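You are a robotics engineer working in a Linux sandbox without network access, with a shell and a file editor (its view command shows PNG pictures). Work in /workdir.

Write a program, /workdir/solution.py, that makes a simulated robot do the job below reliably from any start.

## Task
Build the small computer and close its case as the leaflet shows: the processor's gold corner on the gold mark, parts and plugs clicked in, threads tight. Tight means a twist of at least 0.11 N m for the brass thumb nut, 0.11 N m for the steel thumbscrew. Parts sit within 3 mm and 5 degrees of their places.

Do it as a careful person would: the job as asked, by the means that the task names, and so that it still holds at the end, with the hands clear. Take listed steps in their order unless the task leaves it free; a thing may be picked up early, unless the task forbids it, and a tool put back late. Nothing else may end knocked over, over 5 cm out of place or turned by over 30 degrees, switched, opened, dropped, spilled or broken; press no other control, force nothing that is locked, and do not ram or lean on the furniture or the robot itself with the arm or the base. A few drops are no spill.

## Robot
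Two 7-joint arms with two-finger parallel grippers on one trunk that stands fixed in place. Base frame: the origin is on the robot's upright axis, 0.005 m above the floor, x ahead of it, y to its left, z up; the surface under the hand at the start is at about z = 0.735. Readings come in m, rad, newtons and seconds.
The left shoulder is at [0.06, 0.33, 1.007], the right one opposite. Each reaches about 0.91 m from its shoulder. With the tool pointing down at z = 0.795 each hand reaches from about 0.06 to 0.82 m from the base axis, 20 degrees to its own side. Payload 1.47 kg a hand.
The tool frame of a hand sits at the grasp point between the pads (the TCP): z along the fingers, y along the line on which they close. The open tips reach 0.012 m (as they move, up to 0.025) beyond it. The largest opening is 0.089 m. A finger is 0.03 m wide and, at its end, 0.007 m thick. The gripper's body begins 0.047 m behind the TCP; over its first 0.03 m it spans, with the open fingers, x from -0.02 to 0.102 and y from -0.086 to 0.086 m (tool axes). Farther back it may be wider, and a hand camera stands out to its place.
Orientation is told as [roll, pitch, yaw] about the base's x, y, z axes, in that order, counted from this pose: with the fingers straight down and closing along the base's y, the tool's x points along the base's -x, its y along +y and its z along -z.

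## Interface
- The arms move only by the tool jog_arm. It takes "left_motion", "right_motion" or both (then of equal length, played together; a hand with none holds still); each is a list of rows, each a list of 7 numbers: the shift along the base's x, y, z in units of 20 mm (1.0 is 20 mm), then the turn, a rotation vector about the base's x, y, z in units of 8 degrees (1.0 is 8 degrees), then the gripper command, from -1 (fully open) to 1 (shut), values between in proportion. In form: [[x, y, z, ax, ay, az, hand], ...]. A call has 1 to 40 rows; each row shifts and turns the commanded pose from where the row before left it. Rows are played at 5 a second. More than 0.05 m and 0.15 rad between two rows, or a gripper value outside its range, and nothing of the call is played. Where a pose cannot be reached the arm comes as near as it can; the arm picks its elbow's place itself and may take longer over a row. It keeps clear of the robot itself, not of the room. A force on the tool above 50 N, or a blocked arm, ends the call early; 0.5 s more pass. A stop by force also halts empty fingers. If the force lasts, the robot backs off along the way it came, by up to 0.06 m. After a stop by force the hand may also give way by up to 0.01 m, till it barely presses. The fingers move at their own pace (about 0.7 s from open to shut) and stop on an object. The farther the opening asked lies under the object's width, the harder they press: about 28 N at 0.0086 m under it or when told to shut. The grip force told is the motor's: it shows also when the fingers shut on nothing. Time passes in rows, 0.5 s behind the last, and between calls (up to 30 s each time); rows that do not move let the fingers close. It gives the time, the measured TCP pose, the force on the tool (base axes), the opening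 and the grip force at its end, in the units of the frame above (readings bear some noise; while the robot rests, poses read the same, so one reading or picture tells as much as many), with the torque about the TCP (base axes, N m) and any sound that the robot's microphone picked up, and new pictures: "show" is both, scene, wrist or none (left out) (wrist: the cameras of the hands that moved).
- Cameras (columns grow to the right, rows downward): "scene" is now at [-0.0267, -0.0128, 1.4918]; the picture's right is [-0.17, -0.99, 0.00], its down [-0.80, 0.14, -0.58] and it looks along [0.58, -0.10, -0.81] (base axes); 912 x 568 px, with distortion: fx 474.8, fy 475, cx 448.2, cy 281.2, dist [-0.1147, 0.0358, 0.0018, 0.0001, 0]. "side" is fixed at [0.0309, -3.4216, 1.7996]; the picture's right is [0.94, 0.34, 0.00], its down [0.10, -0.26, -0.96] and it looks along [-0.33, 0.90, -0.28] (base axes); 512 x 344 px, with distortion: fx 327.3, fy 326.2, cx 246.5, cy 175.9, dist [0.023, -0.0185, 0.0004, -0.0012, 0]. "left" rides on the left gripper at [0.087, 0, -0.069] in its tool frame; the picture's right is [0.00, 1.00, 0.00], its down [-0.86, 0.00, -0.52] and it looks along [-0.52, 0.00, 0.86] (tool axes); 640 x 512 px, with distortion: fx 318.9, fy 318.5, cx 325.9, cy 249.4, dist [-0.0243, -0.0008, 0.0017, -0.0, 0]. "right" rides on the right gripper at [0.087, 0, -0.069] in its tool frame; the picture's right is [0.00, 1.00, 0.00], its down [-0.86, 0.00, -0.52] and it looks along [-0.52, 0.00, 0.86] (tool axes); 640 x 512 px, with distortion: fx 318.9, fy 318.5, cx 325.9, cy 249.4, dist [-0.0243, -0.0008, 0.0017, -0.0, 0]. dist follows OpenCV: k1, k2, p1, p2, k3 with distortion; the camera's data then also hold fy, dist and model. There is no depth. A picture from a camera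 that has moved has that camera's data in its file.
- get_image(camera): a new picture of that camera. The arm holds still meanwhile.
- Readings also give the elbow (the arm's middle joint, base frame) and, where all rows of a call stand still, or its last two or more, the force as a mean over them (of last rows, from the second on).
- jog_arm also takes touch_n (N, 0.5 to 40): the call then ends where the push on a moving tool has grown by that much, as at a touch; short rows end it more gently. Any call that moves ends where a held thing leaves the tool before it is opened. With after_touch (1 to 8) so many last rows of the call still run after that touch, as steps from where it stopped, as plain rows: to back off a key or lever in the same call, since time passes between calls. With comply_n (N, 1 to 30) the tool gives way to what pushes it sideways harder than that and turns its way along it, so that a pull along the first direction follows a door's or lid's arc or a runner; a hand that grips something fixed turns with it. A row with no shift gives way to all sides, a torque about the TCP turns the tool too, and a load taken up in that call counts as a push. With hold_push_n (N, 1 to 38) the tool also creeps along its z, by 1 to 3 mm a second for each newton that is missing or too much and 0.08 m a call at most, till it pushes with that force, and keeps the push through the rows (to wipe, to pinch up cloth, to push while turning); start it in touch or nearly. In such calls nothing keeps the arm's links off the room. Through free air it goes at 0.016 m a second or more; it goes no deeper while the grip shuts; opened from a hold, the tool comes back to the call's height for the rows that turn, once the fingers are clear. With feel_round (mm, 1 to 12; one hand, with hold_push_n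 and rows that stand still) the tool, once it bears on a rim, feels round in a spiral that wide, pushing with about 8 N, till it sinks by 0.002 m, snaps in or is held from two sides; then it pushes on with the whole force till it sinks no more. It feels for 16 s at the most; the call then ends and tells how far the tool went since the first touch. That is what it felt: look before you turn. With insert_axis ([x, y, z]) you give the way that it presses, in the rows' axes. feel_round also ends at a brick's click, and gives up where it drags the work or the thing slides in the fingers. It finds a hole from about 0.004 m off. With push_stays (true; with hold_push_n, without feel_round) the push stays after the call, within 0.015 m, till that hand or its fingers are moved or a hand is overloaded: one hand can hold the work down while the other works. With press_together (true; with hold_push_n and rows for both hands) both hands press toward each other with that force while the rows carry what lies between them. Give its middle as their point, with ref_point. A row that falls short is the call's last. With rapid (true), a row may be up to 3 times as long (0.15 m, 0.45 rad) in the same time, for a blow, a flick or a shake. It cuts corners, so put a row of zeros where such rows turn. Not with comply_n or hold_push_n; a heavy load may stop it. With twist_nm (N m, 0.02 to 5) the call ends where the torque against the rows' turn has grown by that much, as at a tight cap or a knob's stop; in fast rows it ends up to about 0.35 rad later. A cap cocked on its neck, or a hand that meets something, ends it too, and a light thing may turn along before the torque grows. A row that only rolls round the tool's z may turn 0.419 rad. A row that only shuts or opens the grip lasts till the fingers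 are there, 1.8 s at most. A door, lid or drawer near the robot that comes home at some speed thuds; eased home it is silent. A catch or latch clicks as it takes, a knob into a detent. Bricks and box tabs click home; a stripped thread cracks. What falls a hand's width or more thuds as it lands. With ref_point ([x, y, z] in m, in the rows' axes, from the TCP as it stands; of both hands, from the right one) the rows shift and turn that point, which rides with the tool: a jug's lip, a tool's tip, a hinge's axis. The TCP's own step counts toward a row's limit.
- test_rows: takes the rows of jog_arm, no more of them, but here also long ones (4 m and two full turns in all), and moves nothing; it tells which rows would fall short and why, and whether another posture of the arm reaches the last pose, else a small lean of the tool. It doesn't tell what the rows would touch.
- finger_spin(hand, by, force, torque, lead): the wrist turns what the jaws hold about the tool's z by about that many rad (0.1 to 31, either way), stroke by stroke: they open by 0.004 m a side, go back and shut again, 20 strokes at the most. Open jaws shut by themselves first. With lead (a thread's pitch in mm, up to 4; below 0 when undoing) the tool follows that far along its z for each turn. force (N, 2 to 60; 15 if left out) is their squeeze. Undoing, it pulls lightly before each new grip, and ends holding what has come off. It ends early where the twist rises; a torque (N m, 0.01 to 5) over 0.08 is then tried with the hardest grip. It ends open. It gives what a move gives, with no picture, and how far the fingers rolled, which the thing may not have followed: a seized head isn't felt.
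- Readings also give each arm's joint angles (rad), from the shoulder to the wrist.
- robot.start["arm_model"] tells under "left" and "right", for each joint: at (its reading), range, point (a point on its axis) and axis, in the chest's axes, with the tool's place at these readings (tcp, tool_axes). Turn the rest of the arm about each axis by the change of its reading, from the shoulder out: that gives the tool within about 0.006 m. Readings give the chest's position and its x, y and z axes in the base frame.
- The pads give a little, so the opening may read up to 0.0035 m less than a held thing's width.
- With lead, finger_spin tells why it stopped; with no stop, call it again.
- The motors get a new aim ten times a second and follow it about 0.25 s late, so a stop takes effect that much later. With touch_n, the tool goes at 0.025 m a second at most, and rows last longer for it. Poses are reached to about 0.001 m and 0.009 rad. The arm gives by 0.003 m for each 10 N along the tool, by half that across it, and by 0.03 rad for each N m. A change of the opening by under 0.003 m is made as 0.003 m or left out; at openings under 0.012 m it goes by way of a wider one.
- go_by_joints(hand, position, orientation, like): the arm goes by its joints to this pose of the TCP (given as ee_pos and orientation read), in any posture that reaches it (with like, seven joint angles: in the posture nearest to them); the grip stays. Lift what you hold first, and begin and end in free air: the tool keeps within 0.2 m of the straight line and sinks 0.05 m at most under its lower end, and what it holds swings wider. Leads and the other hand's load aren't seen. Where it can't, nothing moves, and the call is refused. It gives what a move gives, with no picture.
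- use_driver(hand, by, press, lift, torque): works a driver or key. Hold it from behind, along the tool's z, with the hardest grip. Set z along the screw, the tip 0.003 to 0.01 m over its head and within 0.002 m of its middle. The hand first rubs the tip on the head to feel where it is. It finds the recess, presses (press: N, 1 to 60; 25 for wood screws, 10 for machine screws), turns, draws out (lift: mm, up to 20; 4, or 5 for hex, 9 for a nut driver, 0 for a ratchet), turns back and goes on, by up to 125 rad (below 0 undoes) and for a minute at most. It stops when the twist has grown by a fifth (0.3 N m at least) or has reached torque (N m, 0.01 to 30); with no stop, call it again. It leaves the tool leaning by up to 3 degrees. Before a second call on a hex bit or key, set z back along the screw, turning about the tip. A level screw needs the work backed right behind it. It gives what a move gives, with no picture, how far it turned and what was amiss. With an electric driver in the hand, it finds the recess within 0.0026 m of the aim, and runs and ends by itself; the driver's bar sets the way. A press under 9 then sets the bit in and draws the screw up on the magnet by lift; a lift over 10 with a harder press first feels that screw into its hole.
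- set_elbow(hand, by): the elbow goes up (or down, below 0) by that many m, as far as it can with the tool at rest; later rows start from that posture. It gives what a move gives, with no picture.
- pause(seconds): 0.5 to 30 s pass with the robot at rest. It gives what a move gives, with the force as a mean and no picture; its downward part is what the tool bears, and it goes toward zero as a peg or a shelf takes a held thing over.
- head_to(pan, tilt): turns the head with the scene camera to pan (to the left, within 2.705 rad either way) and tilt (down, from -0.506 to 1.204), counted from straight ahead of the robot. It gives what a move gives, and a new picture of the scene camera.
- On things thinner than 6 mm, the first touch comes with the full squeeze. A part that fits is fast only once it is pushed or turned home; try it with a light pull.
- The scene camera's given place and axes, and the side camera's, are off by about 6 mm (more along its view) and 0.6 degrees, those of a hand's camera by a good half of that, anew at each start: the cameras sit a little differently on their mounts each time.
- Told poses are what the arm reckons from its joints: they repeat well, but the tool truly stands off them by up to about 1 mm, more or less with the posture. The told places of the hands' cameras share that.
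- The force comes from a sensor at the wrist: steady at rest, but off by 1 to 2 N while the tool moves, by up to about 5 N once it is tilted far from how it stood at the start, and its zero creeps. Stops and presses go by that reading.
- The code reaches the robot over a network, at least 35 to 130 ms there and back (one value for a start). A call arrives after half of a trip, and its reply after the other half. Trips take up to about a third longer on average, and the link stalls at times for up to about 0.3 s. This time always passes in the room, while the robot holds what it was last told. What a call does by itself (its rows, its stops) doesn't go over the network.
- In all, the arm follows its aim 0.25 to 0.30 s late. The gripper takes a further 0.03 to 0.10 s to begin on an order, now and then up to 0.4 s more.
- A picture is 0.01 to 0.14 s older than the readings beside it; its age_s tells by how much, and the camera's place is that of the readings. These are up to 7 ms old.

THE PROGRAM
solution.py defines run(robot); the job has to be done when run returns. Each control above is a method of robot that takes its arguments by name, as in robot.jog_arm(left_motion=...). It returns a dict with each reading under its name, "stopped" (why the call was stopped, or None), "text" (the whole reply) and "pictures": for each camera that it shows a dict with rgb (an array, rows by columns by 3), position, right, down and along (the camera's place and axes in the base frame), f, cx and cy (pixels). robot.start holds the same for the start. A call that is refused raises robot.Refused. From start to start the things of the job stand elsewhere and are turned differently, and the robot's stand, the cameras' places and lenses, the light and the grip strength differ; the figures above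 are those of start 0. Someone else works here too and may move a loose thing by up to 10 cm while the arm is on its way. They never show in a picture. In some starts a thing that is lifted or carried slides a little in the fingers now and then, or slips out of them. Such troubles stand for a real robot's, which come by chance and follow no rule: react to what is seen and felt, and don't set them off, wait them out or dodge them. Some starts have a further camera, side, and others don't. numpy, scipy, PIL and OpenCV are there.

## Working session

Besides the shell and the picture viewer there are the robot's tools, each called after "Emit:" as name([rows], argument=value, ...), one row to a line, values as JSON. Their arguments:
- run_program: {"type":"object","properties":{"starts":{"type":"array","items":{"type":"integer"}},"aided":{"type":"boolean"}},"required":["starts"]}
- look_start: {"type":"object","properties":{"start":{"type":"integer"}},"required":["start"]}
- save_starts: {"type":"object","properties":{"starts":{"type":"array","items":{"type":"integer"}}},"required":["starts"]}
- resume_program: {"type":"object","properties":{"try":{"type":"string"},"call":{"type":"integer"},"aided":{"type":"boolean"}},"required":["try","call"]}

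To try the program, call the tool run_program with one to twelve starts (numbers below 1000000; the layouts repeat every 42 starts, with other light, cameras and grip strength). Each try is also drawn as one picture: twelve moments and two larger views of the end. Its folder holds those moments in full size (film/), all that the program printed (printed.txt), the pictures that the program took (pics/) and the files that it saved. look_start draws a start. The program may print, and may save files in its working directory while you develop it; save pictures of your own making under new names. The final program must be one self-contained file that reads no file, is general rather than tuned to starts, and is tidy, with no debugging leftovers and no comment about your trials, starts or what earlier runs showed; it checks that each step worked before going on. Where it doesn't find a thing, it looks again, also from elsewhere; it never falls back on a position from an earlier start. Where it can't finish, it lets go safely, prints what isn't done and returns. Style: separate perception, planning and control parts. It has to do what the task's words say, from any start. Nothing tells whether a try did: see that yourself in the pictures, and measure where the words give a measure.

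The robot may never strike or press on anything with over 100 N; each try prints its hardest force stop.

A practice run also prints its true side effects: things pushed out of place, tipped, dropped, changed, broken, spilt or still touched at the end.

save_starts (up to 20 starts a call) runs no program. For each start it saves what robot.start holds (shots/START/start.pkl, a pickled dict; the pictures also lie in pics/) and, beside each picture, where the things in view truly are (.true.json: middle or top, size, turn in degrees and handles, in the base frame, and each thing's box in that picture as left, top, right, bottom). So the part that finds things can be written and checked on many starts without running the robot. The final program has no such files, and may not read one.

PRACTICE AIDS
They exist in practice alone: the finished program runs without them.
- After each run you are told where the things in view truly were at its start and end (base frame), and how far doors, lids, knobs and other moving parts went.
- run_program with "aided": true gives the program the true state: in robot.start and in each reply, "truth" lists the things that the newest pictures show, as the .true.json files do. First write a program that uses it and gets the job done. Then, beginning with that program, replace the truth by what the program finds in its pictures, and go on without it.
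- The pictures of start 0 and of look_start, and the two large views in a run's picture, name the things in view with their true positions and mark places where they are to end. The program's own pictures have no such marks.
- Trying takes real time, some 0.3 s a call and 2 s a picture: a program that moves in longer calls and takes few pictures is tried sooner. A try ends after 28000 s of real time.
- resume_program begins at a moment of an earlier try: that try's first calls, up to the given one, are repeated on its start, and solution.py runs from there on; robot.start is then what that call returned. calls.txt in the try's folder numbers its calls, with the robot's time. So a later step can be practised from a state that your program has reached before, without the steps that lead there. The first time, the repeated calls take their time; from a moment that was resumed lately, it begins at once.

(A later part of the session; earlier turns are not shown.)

```bash
cd /workdir && cat src/t_job.py && cat src/c2_parts.py
```

```text
ATTEMPTS = 10


def persist(skill, *arguments):
    """Tries a skill until it works; if it never does, the last failure stands."""
    for attempts_left in reversed(range(ATTEMPTS)):
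        try:
            return skill(*arguments)
        except Failed:
            log("FAILED", traceback.format_exc(0).strip())  #DEV
            if not attempts_left:
                raise


def run(robot):
    builder = Builder(robot)
    try:
        try:
            persist(builder.survey)
            for part in builder.scene.parts:
                persist(builder.install, part)
        except Failed as failure:
            print(f"Gave up, as {failure}.")
        persist(builder.stand_clear)
    except (Failed, Stuck) as failure:
        print(f"The hands stay where they are, as {failure}.")
    missing = [part.name for part in builder.scene.parts if not part.seated]
    print(f"Not done: {', '.join(missing)}." if missing else "The computer is built and its case is closed.")
@dataclass(eq=False)
class Grip:
    """A pose of the tool in a part's frame, the part's width between the pads, and the side that the tool slants in from."""
    T: np.ndarray
    width: float
    cost: float = 0.0
    slant: tuple = (0, 0, 0)

    def backed(self, distance):
        return shift(*distance * unit(self.slant - self.T[:3, 2])) @ self.T


@dataclass(eq=False)
class Thing:
    name: str
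    shape: Shape
    tilts: tuple = ((0, 0),)     # for each face that it can lie on: the degrees by which it is tipped about x, then y
    twins: tuple = (np.eye(4),)  # the turns that leave it looking the same
    T: np.ndarray = None

    def __post_init__(self):
        self.bounds = self.shape.bounds()
        self.middle, self.size = self.bounds.centre[0], self.bounds.radius[0]
        self.rests = [self.tipped(*tilt) for tilt in self.tilts]
        self.misses = []  # the poses at which the fingers did not get hold of it

    @property
    def placed(self):
        return self.shape.at(self.T)

    @property
    def centre(self):
        return apply(self.T, self.middle)

    def tipped(self, about_x, about_y):
        """The pose in which it touches a level, with its middle over the origin."""
        T = turn(Y * about_y * DEG) @ turn(X * about_x * DEG) @ shift(*-self.middle)
        return shift(z=-self.shape.at(T).corners()[:, 2].min()) @ T

    def slant(self, T, poses):
        """By how much a pose is tipped against the nearest of some others."""
        return np.arccos(min(1, np.max(np.array(poses)[:, 2, :3] @ np.array(self.twins)[:, :3, :3] @ T[2, :3])))

    def leanings(self):
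        """A spread of the poses that it can take only by leaning on something."""
        poses = list(self.rests)
        for T in itertools.starmap(self.tipped, itertools.product(range(0, 180, 10), range(0, 360, 10))):
            if self.slant(T, poses) > 26 * DEG:
                poses.append(T)
        return poses[len(self.rests):]


@dataclass(eq=False)
class Part(Thing):
    seat: np.ndarray = None      # where it belongs, in the case's frame
    depth: float = 0.0           # how far above its seat it meets the rim
    drop: float = 0.0            # how far above its seat the fingers may have to let it go
    rest: float = 0.0            # how far above its seat it rests until it is clicked in or screwed down
    most: float = 42             # the hardest push that is tried for its click, in newtons
    pitch: float = 0.0           # of its thread, in mm
    grips: tuple = ()            # grips that can seat it
    spare_grips: tuple = ()      # grips that can only lift it
    presses: tuple = ()          # ways of setting the finger tips on its top
    home: tuple = None           # the name of the thing that holds it, and its pose there
    origin: tuple = None         # the home that it was taken from, and may have slipped back into
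    meeting: np.ndarray = None   # for a plug on its lead: where it changes hands, in the case's frame
    detour: tuple = None         # for a plug: by how many mm its way bends, to clear the case and keep the lead slack
    astray: bool = False         # whether it has left the place where it was last seen
    engaged: bool = False        # whether it was found to be on its thread already
    seated: bool = False

    @property
    def clicks(self):
        return self.rest > 0 and not self.pitch


def pinch(tips, along, closing, width, cost=0.0, slant=(0, 0, 0)):
    """The two grips, one for each side of the camera, that put the finger tips at a point (mm)."""
    tcp = np.array(tips) * MM - along * tip_reach(width * MM)
    return [Grip(facing(along, side * np.cross(closing, along), tcp), width * MM, cost, slant) for side in (1, -1)]


def top_pinch(tips, closing, width, slant=(0, 0, 0)):
    """Grips from straight above, and leaning ones that let the arm reach further."""
    ways = [(-Z, 0)] + [(unit(side * np.cross(closing, Z) - Z), 0.4) for side in (-0.4, 0.4)]
    return [grip for along, cost in ways for grip in pinch(tips + (8 + 3 * cost) * Z + 8 * along, along, closing, width, cost, slant)]


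def turns(count, axis=Z, height=0):
    return [shift_mm(z=height) @ turn(axis * 2 * np.pi * k / count) @ shift_mm(z=-height) for k in range(count)]


FAN_TURNS = [face @ side for face in turns(2) for side in turns(4, X, 30)]


def parts_in_order():
    """The parts in the order of the leaflet."""
    upright, overturned, on_sides = (0, 0), (180, 0), ((90, 0), (-90, 0))
    processor = Part("processor", PROCESSOR, (upright, overturned), seat=shift_mm(-2.8, 54, 21.7), depth=3.2 * MM, drop=2.4 * MM,
                     grips=[grip for z, cost in ((2, 0), (3.6, 4)) for closing in (Y, X) for grip in pinch((0, 0, z), -Z, closing, 38, cost)],
                     home=("tray", shift_mm(z=16)))
    cooler = Part("cooler", COOLER, (upright, overturned, (90, 0)), seat=shift_mm(-3, 53.8, 27), depth=12.2 * MM, twins=turns(2),
                  grips=top_pinch(24 * Z, Y, 58) + pinch((0, 0, 24), -Z, X, 58, 0.3))
    nuts = [Part(f"{name} thumb nut", NUT, ((0, 82.7), overturned), seat=shift_mm(x, y, 29.7), depth=10.9 * MM, rest=5 * MM, pitch=0.7,
                 twins=turns(12), grips=pinch((0, 0, 39.5), -Z, Y, 18) + pinch((6.5, 0, 43), -bearing(180, 15), Y, 18, 1),
                 spare_grips=pinch((3, 0, 18), X, Y, 8) + pinch((2.5, 0, 2), bearing(0, 97.3), Y, 8, 0.3) + pinch((5, 0, 52), X, Y, 18, 0.3))
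            for name, (x, y) in zip(("rear", "front"), STUD_PLACES)]
    cell = Part("clock cell", CELL, ((0, 90),), seat=shift_mm(-86, 77, 15.5), depth=8.2 * MM, rest=3.5 * MM, most=27, twins=turns(2),
                grips=pinch((0, 0, 11.5), -Z, X, 3.2) + pinch((0, 0, 15), -Z, X, 3.2, 1), home=("tray", shift_mm(0, -57, 4)))
    sink = Part("heat sink", HEAT_SINK, (upright, overturned, (90, 0), (0, 90)), seat=shift_mm(-60, 130, 17), depth=3.3 * MM, rest=1.5 * MM,
                twins=turns(2), presses=pinch((0, 0, 19.7), -Z, X, 0),
                grips=[grip for aside in (0, 12) for way in (Y, X) for grip in pinch(8 * Z + aside * np.cross(way, Z), -Z, way, 32, aside / 6)])
    memory = [Part(f"{name} memory module", MEMORY, on_sides, seat=shift_mm(-2.7, y + 0.5, 15.3), depth=18.2 * MM, rest=3.7 * MM,
                   grips=top_pinch(19 * Z, Y, 6.8), presses=pinch((0, 0, 34), -Z, X, 0) + pinch((0, 0, 34), -Z, Y, 0),
                   home=("card holder", shift_mm(0, place, 4.5)))
              for name, y, place in (("left", 2, 25), ("right", -22, 63))]
    cards = [Part(name, shape, on_sides, seat=shift_mm(62, y, 16), depth=8.3 * MM, rest=1.5 * MM, grips=pinch((-2, 0, 48), -Z, Y, 1.6),
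                  presses=pinch((-2, 0, 64.3), -Z, X, 0), home=("card holder", shift_mm(0, place, 4.5)))
             for name, shape, y, place in (("sound card", SOUND_CARD, 111, -60), ("network card", NETWORK_CARD, 151, -14))]
    fan = Part("case fan", FAN, ((0, -90), upright), seat=shift_mm(99, 28, 50), depth=24 * MM, rest=1.5 * MM,
               grips=[grip for x, z, lean in ((-13, 45, 5), (-11, 43, 17), (-9, 42, 30))
                      for grip in pinch((x, 0, z), -bearing(180, lean), Y, 60, lean / 60)],
               spare_grips=[Grip(way @ grip.T, grip.width) for way in FAN_TURNS for grip in pinch((-2, 0, 24), -X, Y, 60)],
               presses=pinch((-4, 0, 60), -Z, Y, 0) + pinch((-3, 0, 61), -bearing(180, 10), X, 0))
    plugs = [Part(name, shape, on_sides, seat=shift_mm(x, y, 17.3), depth=9.4 * MM, rest=3.7 * MM, grips=grips, spare_grips=spare_grips,
                  home=("case", shift_mm(place, -159, height) @ turn(X * -90 * DEG)),
                  meeting=shift_mm(0.85 * x - 3, -115, 67) @ turn(X * -55 * DEG), detour=(12, 0, 1) if x < 0 else (3, 0, 6))
             for name, shape, x, y, place, height, grips, spare_grips in (
                 ("data plug", DATA_PLUG, -60, -50, 6.5, 49.3, top_pinch((-10, 0, 19), Y, 8.3, -0.7 * X), pinch((0, 2.2, 0), Y, X, 15.7)),
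                 ("power plug", POWER_PLUG, 22.2, -48.6, 57, 50.7, top_pinch((-4, 0, 14), Y, 10.6, -0.7 * X), pinch((31, 3.3, 14.6), Y, Z, 29.3)))]
    disks = [Part(f"{name} disk", DISK, ((0, 90),), seat=shift_mm(x, y, 11.8), depth=36.2 * MM, rest=1.5 * MM, twins=turns(2),
                  grips=top_pinch(78 * Z, X, 7), presses=pinch((0, 0, 100), -Z, Y, 0), home=("disk holder", shift_mm(place, 0, 5)))
             for name, (x, y), place in zip(("rear", "middle", "front"), BAY_PLACES, (-40, 0, 40))]
    hood = Part("hood", HOOD, seat=shift_mm(0, 0.5, 5), depth=118 * MM, grips=top_pinch((-10, 0, 128), X, 17.4))
    screws = [Part(f"{name} thumbscrew", SCREW, ((0, 90), (0, 59), overturned), seat=shift_mm(x, y, 115), depth=8.3 * MM, rest=3.9 * MM,
                   pitch=0.8, twins=turns(12),
                   grips=[grip for x, z, lean, cost in ((0, 13.5, 0, 0), (0, 17.3, 0, 0.2), (0, 18.5, 0, 0.8), (6.5, 18, 26, 1), (6.5, 20.5, 26, 1.5))
                          for grip in pinch((x, 0, z), -bearing(180, lean), Y, 18, cost)],
                   spare_grips=pinch((6, 0, 0.3), X, Y, 18) + pinch((4, 0, 26), X, Y, 18) + pinch((0, 0, 7), Z, Y, 3.5)
                   + pinch((4, 0, -8.7), X, Y, 3.5) + pinch((10, 0, 20), bearing(0, 121), Y, 18))
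              for name, (x, y) in zip(("left", "right"), SCREW_PLACES)]
    return [processor, cooler, *nuts, cell, sink, *memory, *cards, fan, *plugs, *disks, hood, *screws]
```

```bash
cd /workdir && cat src/n_grasps.py; sed -n 305,318p src/s_skills.py
```

```text
APPROACH = 0.055
HOVER = 0.008
HAND_OVER_COST, SET_ASIDE_COST = 3.0, 11.0
CRAMPED_COST, DESPERATE_COST = 9.0, 15.0
STROKE = 1.6  # rad of one turning stroke on a thread
HOOD_LIFT, HOOD_TURNING_PLACE = 0.14, (0.56, -0.33)
GIVING_SLACK, TAKING_SLACK = 0.012, 0.018


@dataclass(eq=False)
class Stance:
    """How a hand stands to a part, and the opening that leaves its fingers room there."""
    hand: "Hand"
    grip: Grip
    twin: np.ndarray
    opening: float
    cost: float
    later: list = ()

    def tool(self, part_pose, back=0.0):
        return part_pose @ self.twin @ self.grip.backed(back)


def cheapest(stances):
    return min((stance for stance in stances if np.isfinite(stance.cost)), key=lambda stance: stance.cost, default=None)


def backward(T, distance):
    return T @ shift(z=-distance)


def upward(T, distance):
    return shift(z=1.3 * distance) @ T


def finger_room(poses, width, scenery):
    """The opening for a grip that passes through some tool poses, and a cost that grows as the room shrinks."""
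    scenery = scenery[np.linalg.norm(scenery.centre - poses[0][:3, 3], axis=1) < scenery.radius + 0.3]

    def free(opening, nudge=np.eye(4)):
        return all(gripper_shape(min(opening, WIDEST)).at(nudge @ T).clearance(scenery, 0.002) > 0.2 * MM for T in poses)

    slacks = list(itertools.takewhile(lambda slack: free(width + slack), np.array((0, 3, 5, 8, 12, 18, 26)) * MM))
    if len(slacks) < 2:
        return WIDEST, np.inf
    sideways = unit(np.cross(poses[0][:3, 1], Z))
    blocked = sum(not free(width + slacks[-1] / 2, shift(*sideways * step * MM)) for step in (-4, -1.5, 1.5, 4))
    return min(width + min(slacks[-1], MM + 0.65 * slacks[-1]), WIDEST), 0.15 * (7 - len(slacks)) ** 2 + 0.5 * blocked ** 2


def waists(part):
    """Places where a part as it lies has two opposite faces side by side: the middle, the way across and the width."""
    shape, up, found = part.shape[part.shape.hard], part.T[2, :3], {}
    for i in np.argsort(-np.prod(shape.half, 1))[:3]:
        R, half, centre = shape.R[i], shape.half[i], shape.centre[i]
        closings = list(R.T)
        if shape.round[i]:
            level = unit(np.cross(R[:, 2], up + 0.01 * R[:, 0]))
            closings[:2] = axis_rotations(R[:, 2], np.array((0, -12, 12, -24, 24, -60, 60, 90)) * DEG) @ level
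        top, along = centre + up * (0.999 - shape[[i]].cast(centre + up, -up[None])[0]), R[:, half.argmax()] * half.max()
        places = [centre, top] + [centre + share * along for share in (-0.7, 0.7) if half.max() > 0.012]
        for closing, place in itertools.product((way for way in closings if abs(way @ up) < 0.55), places):
            (near, _, facing_near), (far, _, facing_far) = (shape.cast(place + side * closing, -side * closing[None]) for side in (1, -1))
            if min(facing_near[0] @ closing, -facing_far[0] @ closing) > 0.98 and 2 - near[0] - far[0] < WIDEST - 0.01:
                middle = place + closing * (far - near) / 2
                found[tuple(np.r_[middle * 400, np.abs(closing) * 20, closing @ up * 20].round())] = middle, closing, 2 - near[0] - far[0]
    return found.values()


def loose_grips(part, scenery):
    """Grips from above that have room on a part as it lies, with the deepest bite for each way of standing to it."""
    up = part.T[2, :3]
    scenery = scenery[np.linalg.norm(scenery.centre - part.T[:3, 3], axis=1) < scenery.radius + 0.25].at(inverse(part.T))
    for (middle, closing, width), lean, aside in itertools.product(waists(part), (0, -0.25, 0.25, -0.45, 0.45, -0.65, 0.65), (0, -12, 12)):
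        along = unit(closing * (closing @ up) - up + lean * np.cross(closing, up))
        lever = np.linalg.norm(np.cross(middle - part.middle, up))
        for bite in (14, 8, 4, 2.5, 1.5):
            tips = middle / MM + bite * along + aside * np.cross(closing, along)
            grips = [grip for grip in pinch(tips, along, closing, round(width / MM, 1), 3 / min(bite, 15 - abs(aside)) + 30 * lever + abs(lean))
                     if all(gripper_shape(grip.width + slack).at(grip.T).clearance(scenery, 0.002) > 0.2 * MM for slack in (3 * MM, 0))]
            if grips and gripper_shape(grips[0].width + 1.5 * MM).at(grips[0].T).clearance(part.shape, 0.002) > 0.5 * MM:
                yield from grips
                break


@functools.lru_cache(200)
def second_grips(part, grip):
    """The grips that have room on a part beside a first one: each with its twin, its opening and that room."""
    def swept(width, slack):
        opened = gripper_shape(min(width + slack, WIDEST))
        return Shape.join([gripper_shape(width), opened, opened.at(shift(z=-0.025))])

    holding, found = swept(grip.width, GIVING_SLACK).at(grip.T), []
    for new in (*part.grips, *part.spare_grips):
        taking = swept(new.width, TAKING_SLACK).at(new.T)
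        for twin in (twin for twin in part.twins if (twin @ new.T)[:3, 2] @ grip.T[:3, 2] < 0.3):
            room = taking.at(twin).clearance(holding, 0.005)
            if room > 0.3 * MM:
                found.append((new, twin, min(new.width + TAKING_SLACK, WIDEST), room))
    return found


class Planner:
    """Chooses grips, viewpoints and routes for the hands as they stand in the scene."""

    def __init__(self, scene, hands):
        self.scene, self.hands = scene, hands
        self.failures = []  # the hands and tool poses at which a step went wrong
        self.parked = {hand: Reach(hand.kinematics, scene.obstacles()).posture([self.parking(hand)])[0] for hand in hands}

    @staticmethod
    def parking(hand):
        return facing(-Z, X, (0.4, 0.34 if hand.side == "left" else -0.43, 1.13))

    def partner(self, hand):
        return self.hands[hand is self.hands[0]]

    def blame(self, hand, T):
        """A cost that makes a hand stand otherwise where a step has gone wrong before."""
        return sum(1 + (gap(T, tool)[1] < 0.1) for other, tool in self.failures if other is hand and gap(T, tool)[0] < 0.12)

    def reach(self, hand, partner_joints=None, without=None, hands_meet=False, load=None):
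        partner = self.partner(hand)
        places, radii = Reach(partner.kinematics, None, load=partner.load).balls(partner.joints if partner_joints is None else partner_joints)
        count = len(partner.kinematics.ball_radii if hands_meet else radii)
        return Reach(hand.kinematics, self.scene.obstacles(hand.part, without), (places[:, :count], radii[:count]), load or hand.load)

    def route(self, hand, poses):
        """Postures that lead to above the first pose, in a posture that suits them all; None if there are none."""
        reach = self.reach(hand, hands_meet=bool(self.partner(hand).part))
        joints, cost = reach.posture([reach.above(poses[0]), *poses], hand.joints)
        return self.reach(hand).route(hand.joints, joints, hand.trail) if np.isfinite(cost) else None

    def is_free(self, part):
        """Whether a part can be swung about with the arm."""
        return part.meeting is None and part is not self.scene.hood and not part.engaged

    def carrying(self, part, start, end):
        """The poses through which a plug or the hood is carried straight; none for parts that swing with the arm."""
        if part.meeting is not None:
            return [shift(*self.scene.case.T[:3, :3] @ part.detour * MM) @ halfway(start, end), end]
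        if part is not self.scene.hood:
            return []
        height, yaw = self.scene.level + HOOD_LIFT, wrap(yaw_of(end) - yaw_of(start))
        turning = [flat_pose(*HOOD_TURNING_PLACE, height, yaw_of(start) + angle) for angle in np.linspace(0, yaw, 6)]
        nearer = shift(*self.scene.case.T[:3, 0] * min(0, 0.62 - start[0, 3])) @ start
        return [shift(z=0.04) @ start] + [shift(z=height - T[2, 3]) @ T for T in (nearer, *turning, end)] + [end]

    def stances(self, part, part_pose, hand, grip, way_out, carried=(), twins=None):
        """A stance for each twin of a part at a pose; `way_out` gives the tool's pose before or after."""
        scenery = self.scene.finger_obstacles(part)
        load = None if grip in part.presses else part.bounds.at(inverse(grip.T))
        reach = self.reach(hand, self.parked[self.partner(hand)], part, load=load)
        for twin in twins or part.twins:
            T, *later = (pose @ twin @ grip.T for pose in (part_pose, *carried))
            if T[2, 2] < -0.3:
                opening, cost = finger_room([T, way_out(T, 0.02), way_out(T, APPROACH), *later], grip.width, scenery)
                if np.isfinite(cost):
                    cost += reach.posture([reach.above(way_out(T, APPROACH)), T, *later])[1]
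                    yield Stance(hand, grip, twin, opening, cost + self.blame(hand, T) + 0.1 * grip.cost, later)

    def seating(self, part, hand, grip):
        """The best stance for setting a part into its seat with a grip."""
        if part.pitch and (grip.T[2, 2] > -0.87 or abs(grip.T[2, 1]) > 0.1):
            return None
        seat = self.scene.case.T @ shift(z=part.drop) @ part.seat
        further = [seat @ turn(-Z * STROKE * share) for share in (0.5, 1) if part.pitch]
        if part.meeting is not None and not hand.part:
            further = self.carrying(part, seat, self.scene.case.T @ part.meeting)
        return cheapest(self.stances(part, seat, hand, grip, upward, further))

    def pressing(self, part):
        """The best stance for pressing on the top of a part that rests in its seat."""
        return cheapest(stance for hand, grip in itertools.product(self.hands, part.presses)
                        for stance in self.stances(part, self.scene.case.T @ part.seat, hand, grip, upward))

    def free_place(self, hand):
        """A tool pose at which the held part touches the bench in a free place, or None."""
        part, scene = hand.part, self.scene
        spots = apply(scene.case.T, [(x, y, 0.02) for x in np.arange(-0.17, 0.16, 0.03) for y in np.arange(-0.5, 0.52, 0.03)])
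        room = scene.scenery(part, scene.bench).distance(spots) - part.size
        attitudes = [hand.aim] * int(hand.aim[2, 2] < -0.7) + [facing(-Z, bearing(yaw)) for yaw in (0, -90, 90)]
        for spot in spots[np.argsort(0.05 * np.linalg.norm(spots - hand.aim[:3, 3], axis=1) - np.minimum(room, 0.06))[:40]]:
            for attitude in attitudes:
                lying = pose(attitude[:3, :3], spot) @ inverse(hand.grip.T)
                lowest = Shape.join([part.shape, gripper_shape(hand.grip.width).at(hand.grip.T)]).at(lying).corners()[:, 2].min()
                lying = shift(z=scene.level - lowest) @ lying
                if cheapest(self.stances(part, shift(z=0.002) @ lying, hand, hand.grip, upward, twins=part.twins[:1])):
                    return lying @ hand.grip.T
        return None

    def takings(self, part, giver, grip, costs):
        """The stances in which the other hand can take a part from a grip, with the costs from there on."""
        taker = self.partner(giver)
        if part.meeting is not None and giver.side == "left":
            return []
        return [Stance(taker, new, twin, opening, HAND_OVER_COST + new.cost + costs[taker, new] - 50 * room)
                for new, twin, opening, room in second_grips(part, grip) if np.isfinite(costs[taker, new])]

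    def costs_to_seat(self, part):
        """For each hand and grip, the cost of getting the part seated from there, by hand-overs if need be."""
        costs = {}
        for hand, grip in itertools.product(self.hands, (*part.grips, *part.spare_grips)):
            seating = self.seating(part, hand, grip) if grip in part.grips else None
            costs[hand, grip] = seating.cost if seating else np.inf
        for _ in range(2 if part.spare_grips else 0):
            costs = {key: min([cost, *(stance.cost for stance in self.takings(part, *key, costs))]) for key, cost in costs.items()}
        return costs

    def picking(self, part, costs):
        """The stance in which to pick a part up: with its own grips if they have room, else with any that has."""
        def rate(options, twins=None):
            for hand, grip, cost in options:
                for stance in self.stances(part, part.T, hand, grip, backward, carried, twins) if np.isfinite(cost) else ():
                    stance.cost += grip.cost + cost + 3 * abs(stance.tool(part.T)[2, 1])
                    yield stance

        def onward(hand, grip):
            ways = [self.seating(part, hand, grip), *self.takings(part, hand, grip, costs)]
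            return min([SET_ASIDE_COST, *(way.cost + 1 for way in ways if way)])

        carried = self.carrying(part, part.T, self.scene.case.T @ (part.seat if part.meeting is None else part.meeting))
        stances = list(rate((*key, cost) for key, cost in costs.items()))
        if part is not self.scene.hood and not any(stance.cost < (DESPERATE_COST if carried else CRAMPED_COST - 1) for stance in stances):
            scenery = self.scene.finger_obstacles(part)
            grips = sorted(loose_grips(part, scenery), key=lambda grip: grip.cost + finger_room([part.T @ grip.T], grip.width, scenery)[1])
            options = ((hand, grip, onward(hand, grip)) for grip in grips for hand in self.hands
                       if cheapest(self.stances(part, part.T, hand, grip, backward, carried, part.twins[:1])))
            stances += rate(itertools.islice(options, 60), part.twins[:1])
        return cheapest(stances)

    def picking_cost(self, part, hood_pose):
        """What it would cost to pick a part up and seat it if the hood stood at that pose."""
        hood = self.scene.hood
        hood.T, actual = hood_pose, hood.T
        stance, hood.T = self.picking(part, self.costs_to_seat(part)), actual
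        return stance.cost if stance else np.inf

    def hood_removal(self):
        """The stance for taking the hood to a free place well to the right of the case."""
        hood, scenery = self.scene.hood, self.scene.scenery(self.scene.hood, self.scene.bench)
        places = [self.scene.case.T @ flat_pose(x, y, 0, yaw * DEG)
                  for x, y, yaw in itertools.product((0, 0.05, -0.05, 0.1, 0.16), (-0.43, -0.47, -0.39), (-90, 90))]
        free = [shift(z=0.012) @ T for T in places if HOOD[:1].at(T).clearance(scenery) > 0.015]
        return cheapest(stance for T in free[:6] for grip in hood.grips
                        for stance in self.stances(hood, hood.T, self.hands[1], grip, backward, self.carrying(hood, hood.T, T)))

    def way_up(self, hand):
        """The pose above a hand at which it is clear of everything: drawn toward the shoulder if it is out of reach."""
        reach, inward = self.reach(hand), unit((hand.kinematics.shoulder - hand.aim[:3, 3]) * (1, 1, 0))
        poses = (reach.above(shift(*inward * distance) @ hand.aim) for distance in (0, 0.015, 0.03, 0.06))
        return next((T for T in poses if len(hand.kinematics.postures(T))), hand.aim)

    def meeting_poses(self, giver, taken, reach):
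        """Poses in free air at which the held part could pass to a second tool pose in its frame, each with a cost."""
        given = giver.grip.T
        spread = facing(unit(given[:3, 2] - taken[:3, 2]), given[:3, 2] + taken[:3, 2] + 0.01 * given[:3, 0], giver.part.middle)
        toward_taker = facing(-Y if giver.side == "left" else Y, -Z) @ inverse(spread)
        rolls = (0, -35, 35) if given[:3, 2] @ taken[:3, 2] > -0.9 else (0, -90, 90, 180)
        for (y, cost), yaw, roll in itertools.product(((0.2, 0), (0.08, 0.3)), (0, -35, 35), rolls):
            T = shift(*apply(self.scene.case.T, (-0.05, y, 0.06))) @ turn(Z * yaw * DEG) @ turn(Y * roll * DEG) @ toward_taker
            T = max((reach.above(T @ tool) @ inverse(tool) for tool in (given, taken)), key=lambda raised: raised[2, 3])
            yield T, cost + 4 * (T[2, 3] - self.scene.level)

    def meeting(self, giver, taking):
        """The pose at which a part is best handed over, and its cost."""
        part, taken, case = giver.part, taking.tool(np.eye(4)), self.scene.case.T
        alone, best = Reach(giver.kinematics, self.scene.obstacles(part), load=giver.load), (None, np.inf)
        for T, surcharge in self.meeting_poses(giver, taken, alone) if part.meeting is None else [(case @ part.meeting, 0)]:
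            joints, cost = alone.posture([T @ giver.grip.T, backward(T @ giver.grip.T, APPROACH)], giver.joints)
            cost += surcharge + self.blame(giver, T @ giver.grip.T) + self.blame(taking.hand, T @ taken)
            if cost < best[1]:
                beside, before = self.reach(taking.hand, joints, part, hands_meet=True), backward(T @ taken, 2 * APPROACH)
                way = [beside.above(before), before, *(later @ taken for later in (T, *self.carrying(part, T, case @ part.seat)))]
                best = min(best, (T, cost + beside.posture(way)[1]), key=lambda option: option[1])
        return best

    def route_to_see(self, hand, target, sights):
        """A route to the first of some sights of a target (direction, distance, camera sides) that the hand can get to."""
        partner = self.partner(hand)
        raised = Reach(partner.kinematics, self.scene.obstacles()).posture([shift(z=0.04) @ partner.aim], partner.joints, 20)[0]
        reach = self.reach(hand, None if raised is None else np.array([partner.joints, raised]))
        for direction, distance, sides in sights:
            poses = [T for T in (tool_to_see(target, direction, distance, side) for side in sides) if reach.hand_room(T) > 0.022]
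            joints, cost, T = min(((*reach.posture([T], hand.joints), T) for T in poses), key=lambda option: option[1], default=(0, np.inf, 0))
            if cost < 1.3 and reach.room(joints).min() > 0.018:
                route = reach.route(hand.joints, joints, hand.trail, roundabout=False)
                if route:
                    return route
        return []

    def route_to_watch(self, holder):
        """A route to where the other hand's camera best tells where a held part is."""
        part, hand = holder.part, self.partner(holder)
        foot = part.T @ shift(z=part.depth / 2)
        scenery = Shape.join([self.scene.scenery(part), gripper_shape(holder.width).at(holder.T)])
        target, nearest = apply(part.T, part.middle * (1, 1, 0.5)), 0.19 + part.size

        def information(camera):
            edges = Edges(View.imagined(camera), part.placed, scenery, 3 + 30 * part.size)
            J = edges.jacobian(foot) * np.repeat((MM, DEG), 3) * edges.weight[:, None]
            return J.T @ J

        def doubt(direction):
            variances = np.diag(np.linalg.inv(known + information(facing(-direction, Z, target + direction * nearest))))
            crossing = max(0, (unit(holder.kinematics.shoulder - target) - unit(hand.kinematics.shoulder - target)) @ direction)
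            return variances @ (1, 1, 0.3, 0.1, 0.1, 0) * (1 + 6 * crossing)

        known = information(holder.T @ CAMERA_ON_TOOL) + np.eye(6)
        directions = [bearing(azimuth, tilt) for azimuth in range(0, 360, 30) for tilt in (40, 58)]
        sights = [(value * (nearest + further) ** 2, direction, nearest + further)
                  for direction, value in zip(directions, map(doubt, directions)) for further in (0, 0.04, 0.09)]
        return self.route_to_see(hand, target, [(direction, distance, [side * unit(np.cross(Z, direction)) - Z for side in (0, -1, 1, -9, 9)])
                                                for _, direction, distance in sorted(sights, key=lambda sight: sight[0])])
            if other.T is None or other.astray:
                self.search(other)
            if scene.is_behind_case(other) and not (self.case_drawn or hood.seated) and planner.picking_cost(other, hood.T) > DESPERATE_COST:
                self.draw_case()
            if part is hood:
                cost = planner.picking_cost(other, scene.case.T @ hood.seat)
                if cost > SET_ASIDE_COST + 1 or cost > CRAMPED_COST and cost > planner.picking_cost(other, hood.T) + 1:
                    any_grip = dict.fromkeys(planner.costs_to_seat(other), 0)
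                    self.set_aside(self.pick(other, lambda: planner.picking(other, any_grip)).hand)
            elif not hood.seated and hood.placed.distance(part.T[:3, 3]) < 0.12:
                if planner.picking_cost(part, hood.T) > max(CRAMPED_COST - 1, planner.picking_cost(part, shift(y=-1) @ hood.T) + 1):
                    stance = self.pick(hood, planner.hood_removal)
                    stance.hand.glide(*stance.later, pace=0.08)
                    self.lay_down(stance.hand)
```

```bash
cd /workdir && cat src/r_hand.py src/c0_gripper.py; cat dev/exp.py
```

```text
# ======================================================================================
# Control: the hands, and the skills built from their moves
# ======================================================================================

TOOL_DOWN = pose(np.diag([-1.0, 1.0, -1.0]))


class Failed(Exception):
    """A step did not work out."""


class Refusal(Failed):
    """The robot would not make a move."""


class Stuck(Exception):
    """A hand cannot get free, so the arms must not move any more."""


class Hand:
    """One arm with its gripper and camera. Both hands share the robot's latest readings."""

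    def __init__(self, robot, side, readings):
        self.robot, self.side, self.readings = robot, side, readings
        chest = pose(Rotation.from_matrix(np.array(readings["chest axes"]).T).as_matrix(), readings["chest position"])
        self.kinematics = Kinematics(robot.start["arm_model"][side], chest)
        self.mount, self.error = np.eye(4), np.eye(4)
        self.aim, self.opening = self.T, self.width
        self.part, self.grip, self.fumbles = None, None, 0
        self.clicked, self.trail = False, collections.deque(maxlen=8)

    def _reading(self, name):
        return np.array(self.readings[f"{self.side}_{name}"], float)

    @property
    def T(self):
        told = pose(Rotation.from_euler("xyz", self._reading("orientation")).as_matrix(), self._reading("ee_pos"))
        return self.error @ told @ TOOL_DOWN

    @property
    def joints(self):
        return self._reading("joint angles")

    @property
    def force(self):
        return self._reading("force")

    @property
    def width(self):
        return float(np.clip(self._reading("width"), 0, WIDEST))

    @property
    def load(self):
        """The box round the held part, in the tool's frame."""
        return self.part.bounds.at(inverse(self.grip.T)) if self.part else None

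    @property
    def placed(self):
        return gripper_shape(self.width + bool(self.part) * MM).at(self.T)

    def correct(self, change):
        """Takes in by how much the tool truly stands off its reading; that holds until the arm swings elsewhere."""
        self.error, self.aim = rigid(change @ self.error), rigid(change @ self.aim)
        if self.part:
            self.part.T = self.T @ inverse(self.grip.T)

    def _call(self, control, aim=None, **arguments):
        """Runs a control. The robot goes on from `aim`, or from where the tool is if the call ended early."""
        try:
            reply = getattr(self.robot, control)(**arguments)
        except self.robot.Refused as refusal:
            log("REFUSED", self.side, control, self.joints, {k: np.array(v) for k, v in arguments.items()}, self.readings["left_joint angles"], self.readings["right_joint angles"])  #DEV
            raise Refusal(f"the robot refused a move: {refusal}") from refusal
        self.readings.update(reply)
        reply["short"] = bool(reply["stopped"]) or any("out of reach" in name for name in reply)
        self.aim = self.T if aim is None or reply["short"] else aim
        if self.part:
            self.part.T = self.T @ inverse(self.grip.T)
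        heard = str(reply.get("heard"))
        self.clicked = heard.rfind("snap") > heard.rfind("pop") or self.clicked and "pop" not in heard
        log_call(self, control, aim, arguments, reply)  #DEV
        if self.part and self.width < max(0.5 * MM, self.grip.width - 6 * MM):
            self.part.astray, self.part = True, None
            raise Failed("it slipped out of the fingers")
        return reply

    def jog(self, targets, pace=0.2, rest=1, **options):
        """Moves straight through the poses at a pace in m/s, then rests for some rows."""
        grip, rows, before = float(np.clip(1 - self.opening / (WIDEST / 2), -1, 1)), [], self.aim
        for T in targets:
            step = step_between(before, T)
            count = int(np.ceil(max(np.linalg.norm(step[:3]) / (0.2 * pace), np.linalg.norm(step[3:]) / 0.12, 1e-6)))
            rows += [[*(step / count / np.repeat((0.02, 8 * DEG), 3)).tolist(), grip]] * count
            before = T
        rows += [[0.0] * 6 + [grip]] * rest
        for first in range(0, len(rows), 40):
            reply = self._call("jog_arm", before, **{f"{self.side}_motion": rows[first:first + 40]}, **options)
            if reply["short"]:
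                break
        return reply

    def glide(self, *targets, **options):
        """Moves straight through free air."""
        if self.jog(targets, **options)["short"]:
            raise Failed(f"the {self.side} hand was stopped on its way")

    def swing(self, *route, halvings=4):
        """Goes through postures by the joints. With a load the robot refuses some wide swings; those are made in halves."""
        for joints in route:
            self.correct(inverse(self.error))
            start, T = self.joints, self.kinematics.forward(joints)[0][0]
            orientation = Rotation.from_matrix((T @ TOOL_DOWN)[:3, :3]).as_euler("xyz")
            try:
                if self._call("go_by_joints", T, hand=self.side, position=T[:3, 3].tolist(),
                              orientation=orientation.tolist(), like=joints.tolist())["short"]:
                    raise Failed(f"the {self.side} arm was stopped on its way")
                self.trail.append(start)
            except Refusal:
                if not halvings:
                    raise
                self.swing((start + joints) / 2, joints, halvings=halvings - 1)

    def touch(self, step, force, pace):
        """Goes on by a step, up to a touch; tells whether there was one."""
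        return self.jog([shift(*step) @ self.aim], pace, touch_n=force)["short"]

    def loaded(self, T, force):
        """The aim at which the springy arm stands at a pose with that much more force on the tool."""
        return stepped(T, -self.kinematics.give(self.joints) @ force)

    def wiggle(self, T, radius):
        """Circles round a pose, out to a radius and back, while pressing down lightly."""
        ways = [min(1, 3 * share, 3 - 3 * share) * bearing(1080 * share) for share in np.linspace(0, 1, 25)]
        self.jog([self.loaded(shift(*radius * way) @ T, 3.5 * Z - 1.5 * way) for way in ways], rest=2)

    def bear_down(self, force, zero):
        """Presses straight down with about that force."""
        self.jog([self.loaded(self.aim, force * Z + zero - self.force)], pace=0.02, rest=2)

    def ease(self):
        """Takes all force off without moving."""
        self.jog([self.T], pace=0.04, rest=2)

    def set_opening(self, opening):
        if abs(opening - self.opening) > MM:
            self.opening = opening
            self.jog([])

    def let_go(self, opening):
        self.part = None
        self.set_opening(opening)

    def look(self, partner):
        picture = self.robot.get_image(camera=self.side)["pictures"][self.side]
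        view = View(picture, self.mount, Shape.join([self.placed, partner.placed]), self.joints)
        view.told = self.error @ view.told
        save_view(view, self)  #DEV
        return view
BLACK, DARK, GREY, STEEL, WHITE = (22, 22, 22), (48, 48, 50), (135, 138, 148), (150, 150, 145), (215, 212, 200)
BOARD_GREEN, CARD_GREEN, RED, BLUE = (25, 70, 38), (30, 100, 50), (175, 35, 32), (45, 90, 175)
BRASS, ORANGE, BENCH_BLUE, ZINC = (175, 130, 45), (180, 100, 40), (125, 170, 205), (105, 108, 105)

NICKEL, COPPER = (150, 142, 125), (105, 60, 20)
WIDEST = 0.0888
CAMERA_ON_TOOL = facing((-0.517, 0, 0.856), Y, (0.087, 0, -0.069))


def strut(a, b, thickness, width):
    """A link of the gripper between two points (y, z) in mm."""
    a, b = np.array(a), np.array(b)
    link = box(width, np.linalg.norm(b - a) + 0.8 * thickness, thickness, DARK, sharp=False)
    return moved(shift_mm(0, *(a + b) / 2) @ turn(X * np.arctan2(*(b - a)[::-1])), link)


def tip_reach(opening):
    """How far the finger tips stand beyond the TCP: they swing on links 55 mm long."""
    return np.sqrt(0.055 ** 2 - (opening / 2 - 0.009) ** 2) - 0.0299


@functools.lru_cache(200)
def gripper_shape(opening):
    """The hand in its tool frame; the two pads come first."""
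    h, t = opening / 2 / MM, tip_reach(opening) / MM
    pivot, knuckle, elbow = (h + 9.5, t - 45), (h + 26, t - 60), (48 + h - h * h / 170, -42 - 0.2 * h - h * h / 125)
    finger = (box(31, (h, h + 6.8), (t - 39, t), DARK, sharp=False)
              + box(17, (h + 6, h + 13), (t - 42, t - 6), DARK, sharp=False)
              + strut(pivot, knuckle, 14, 17) + strut(knuckle, elbow, 12, 14) + strut(pivot, (20, -76), 13, 27))
    body = (box((-24, 31), 102, (-77, -48), WHITE, sharp=False) + box(98, 106, (-150, -77), WHITE, sharp=False)
            + rod(0, 0, (-250, -150), 90, WHITE, sharp=False))
    camera = box(29, 30, 29, DARK, sharp=False) + box((-70, 0), 14, 14, DARK, sharp=False)
    fingers = [solid for pair in zip(finger, moved(turn(Z * np.pi), finger)) for solid in pair]
    return Shape.of(fingers, body, moved(shift_mm(94, 0, -82) @ turn(Y * -31 * DEG), camera))
ONLY={2:'proc!! cooler! rear_thumb!!~ left_mem!! plug rear_disk!',3:'cell! sink!! right_mem! sound!! plug',9:'proc! front_thumb!!~ network!! fan!! plug',
13:'left_mem!! sound! network! plug middle_disk!!',16:'proc!! cooler!! sink! fan! plug',17:'cell!! right_mem!! data! power left_thumbscrew!!~',
19:'rear_thumb!!~ sound!! data power! front_disk!',0:'left_mem! right_mem!! network!! data! power!',5:'proc! cooler! sink!! plug hood! right_thumbscrew!!~',
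8:'front_thumb!!~ sound! fan!! plug rear_disk!!',12:'cell! left_mem!! network! data power! hood left_thumbscrew!~',29:'proc!! cooler! right_mem! sound! plug'}; ATTEMPTS=6; SKIP=True; SEED=1
def run(robot):
    N=int(os.getcwd().split('start')[-1]); B=Builder(Tap(robot)); known='/workdir/known/%d.pkl'%N
    if SKIP and os.path.exists(known):
        M,F=pickle.load(open(known,'rb'))
        for h in B.hands: h.mount[:]=M[h.side]
        for t,T in zip(B.scene.things,F): t.T=T
        for h in B.hands: B.park(h)
    else:
        persist(B.survey); pickle.dump(({h.side:h.mount for h in B.hands},[t.T for t in B.scene.things]),open(known,'wb'))
    pickle.dump(({h.side:h.mount for h in B.hands},B.scene.case.T),open('cal.pkl','wb')); pickle.dump([t.T for t in B.scene.things],open('found.pkl','wb'))
    pickle.dump({k:v for k,v in robot.start.items() if k!='pictures'},open(known.replace('.pkl','_start.pkl'),'wb'))
    log('survey cpu',time.process_time())
    for part in B.scene.parts:
        if spec(N,part) is None: continue
        TAG[0]=part.name.replace(' ','-'); log('PART',part.name,'cpu %.0f'%time.process_time()); before(B,part,N)
        try: persist(B.install,part)
        except Stuck as x: print('STUCK',part.name); [B.look(h) for h in B.hands]; return
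        except Exception as x:
            print('FAILED',part.name,repr(x)[:80]); log('GAVE UP',traceback.format_exc())
            for h in B.hands:
                if h.part:
                    B.look(h)
                    if part.meeting is not None: return
                    try: persist(B.set_aside,h)
                    except Failed: h.let_go(h.width+0.01); h.jog([shift(z=0.05)@h.aim]); part.T=None
    persist(B.stand_clear); log('END cpu',time.process_time())
def spec(N,part): return next((o for o in ONLY[N].split() if o.split('!')[0].replace('_',' ') in part.name),None)
class Tap:
    def __init__(s,r): s.r=r
    def __getattr__(s,k): return getattr(s.r,k)
    def get_image(s,**k):
        d=s.r.get_image(**k)
        if d.get('truth'): pickle.dump(d['truth'],open('u_%03d.pkl'%(NCALL[0]+1),'wb'))
        return d
ARM={}; ASIDE=set(); _lift,_swing,_put=Builder.lift,Hand.swing,Builder.put_in
def armed(h): return (ARM.get(h.part) or [0])[0]
def drop(h):
    p=h.part; log('DROP',p.name,pp(h.T)); ARM[p].pop(0)
    h.set_opening(min(h.width+0.008,WIDEST)); h.jog([],rest=2); h.set_opening(0)
def lift(B,h,height):
    _lift(B,h,height); m=armed(h)
    if m<0: h.jog([shift(z=-m)@h.aim],touch_n=7) if h.part.meeting is not None else h.glide(shift(z=-m)@h.aim); drop(h)
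def swing(h,*route,**k):
    m=armed(h)
    if m>0 and route:
        way=[h.joints,*route]; x=m*len(route); i=int(x); _swing(h,*way[1:i+1],way[i]+(way[i+1]-way[i])*(x-i)); drop(h)
    _swing(h,*route,**k)
def put(B,st):
    p=st.hand.part
    if p not in ASIDE: return _put(B,st)
    B.set_aside(st.hand); B.search(p); p.seat=inverse(B.scene.case.T)@p.T; p.seated=True
Builder.lift,Hand.swing,Builder.put_in=lift,swing,put
def before(B,part,N):
    o=spec(N,part); r=np.random.default_rng([SEED,N,B.scene.parts.index(part)])
    if '~' in o: ASIDE.add(part)
    ARM[part]=[-r.uniform(0.002,0.02) if part.meeting is not None else -r.uniform(0.001,0.1) if r.random()<0.45 or part is B.scene.hood else r.uniform(0.1,0.9) for _ in range(o.count('!'))]
```

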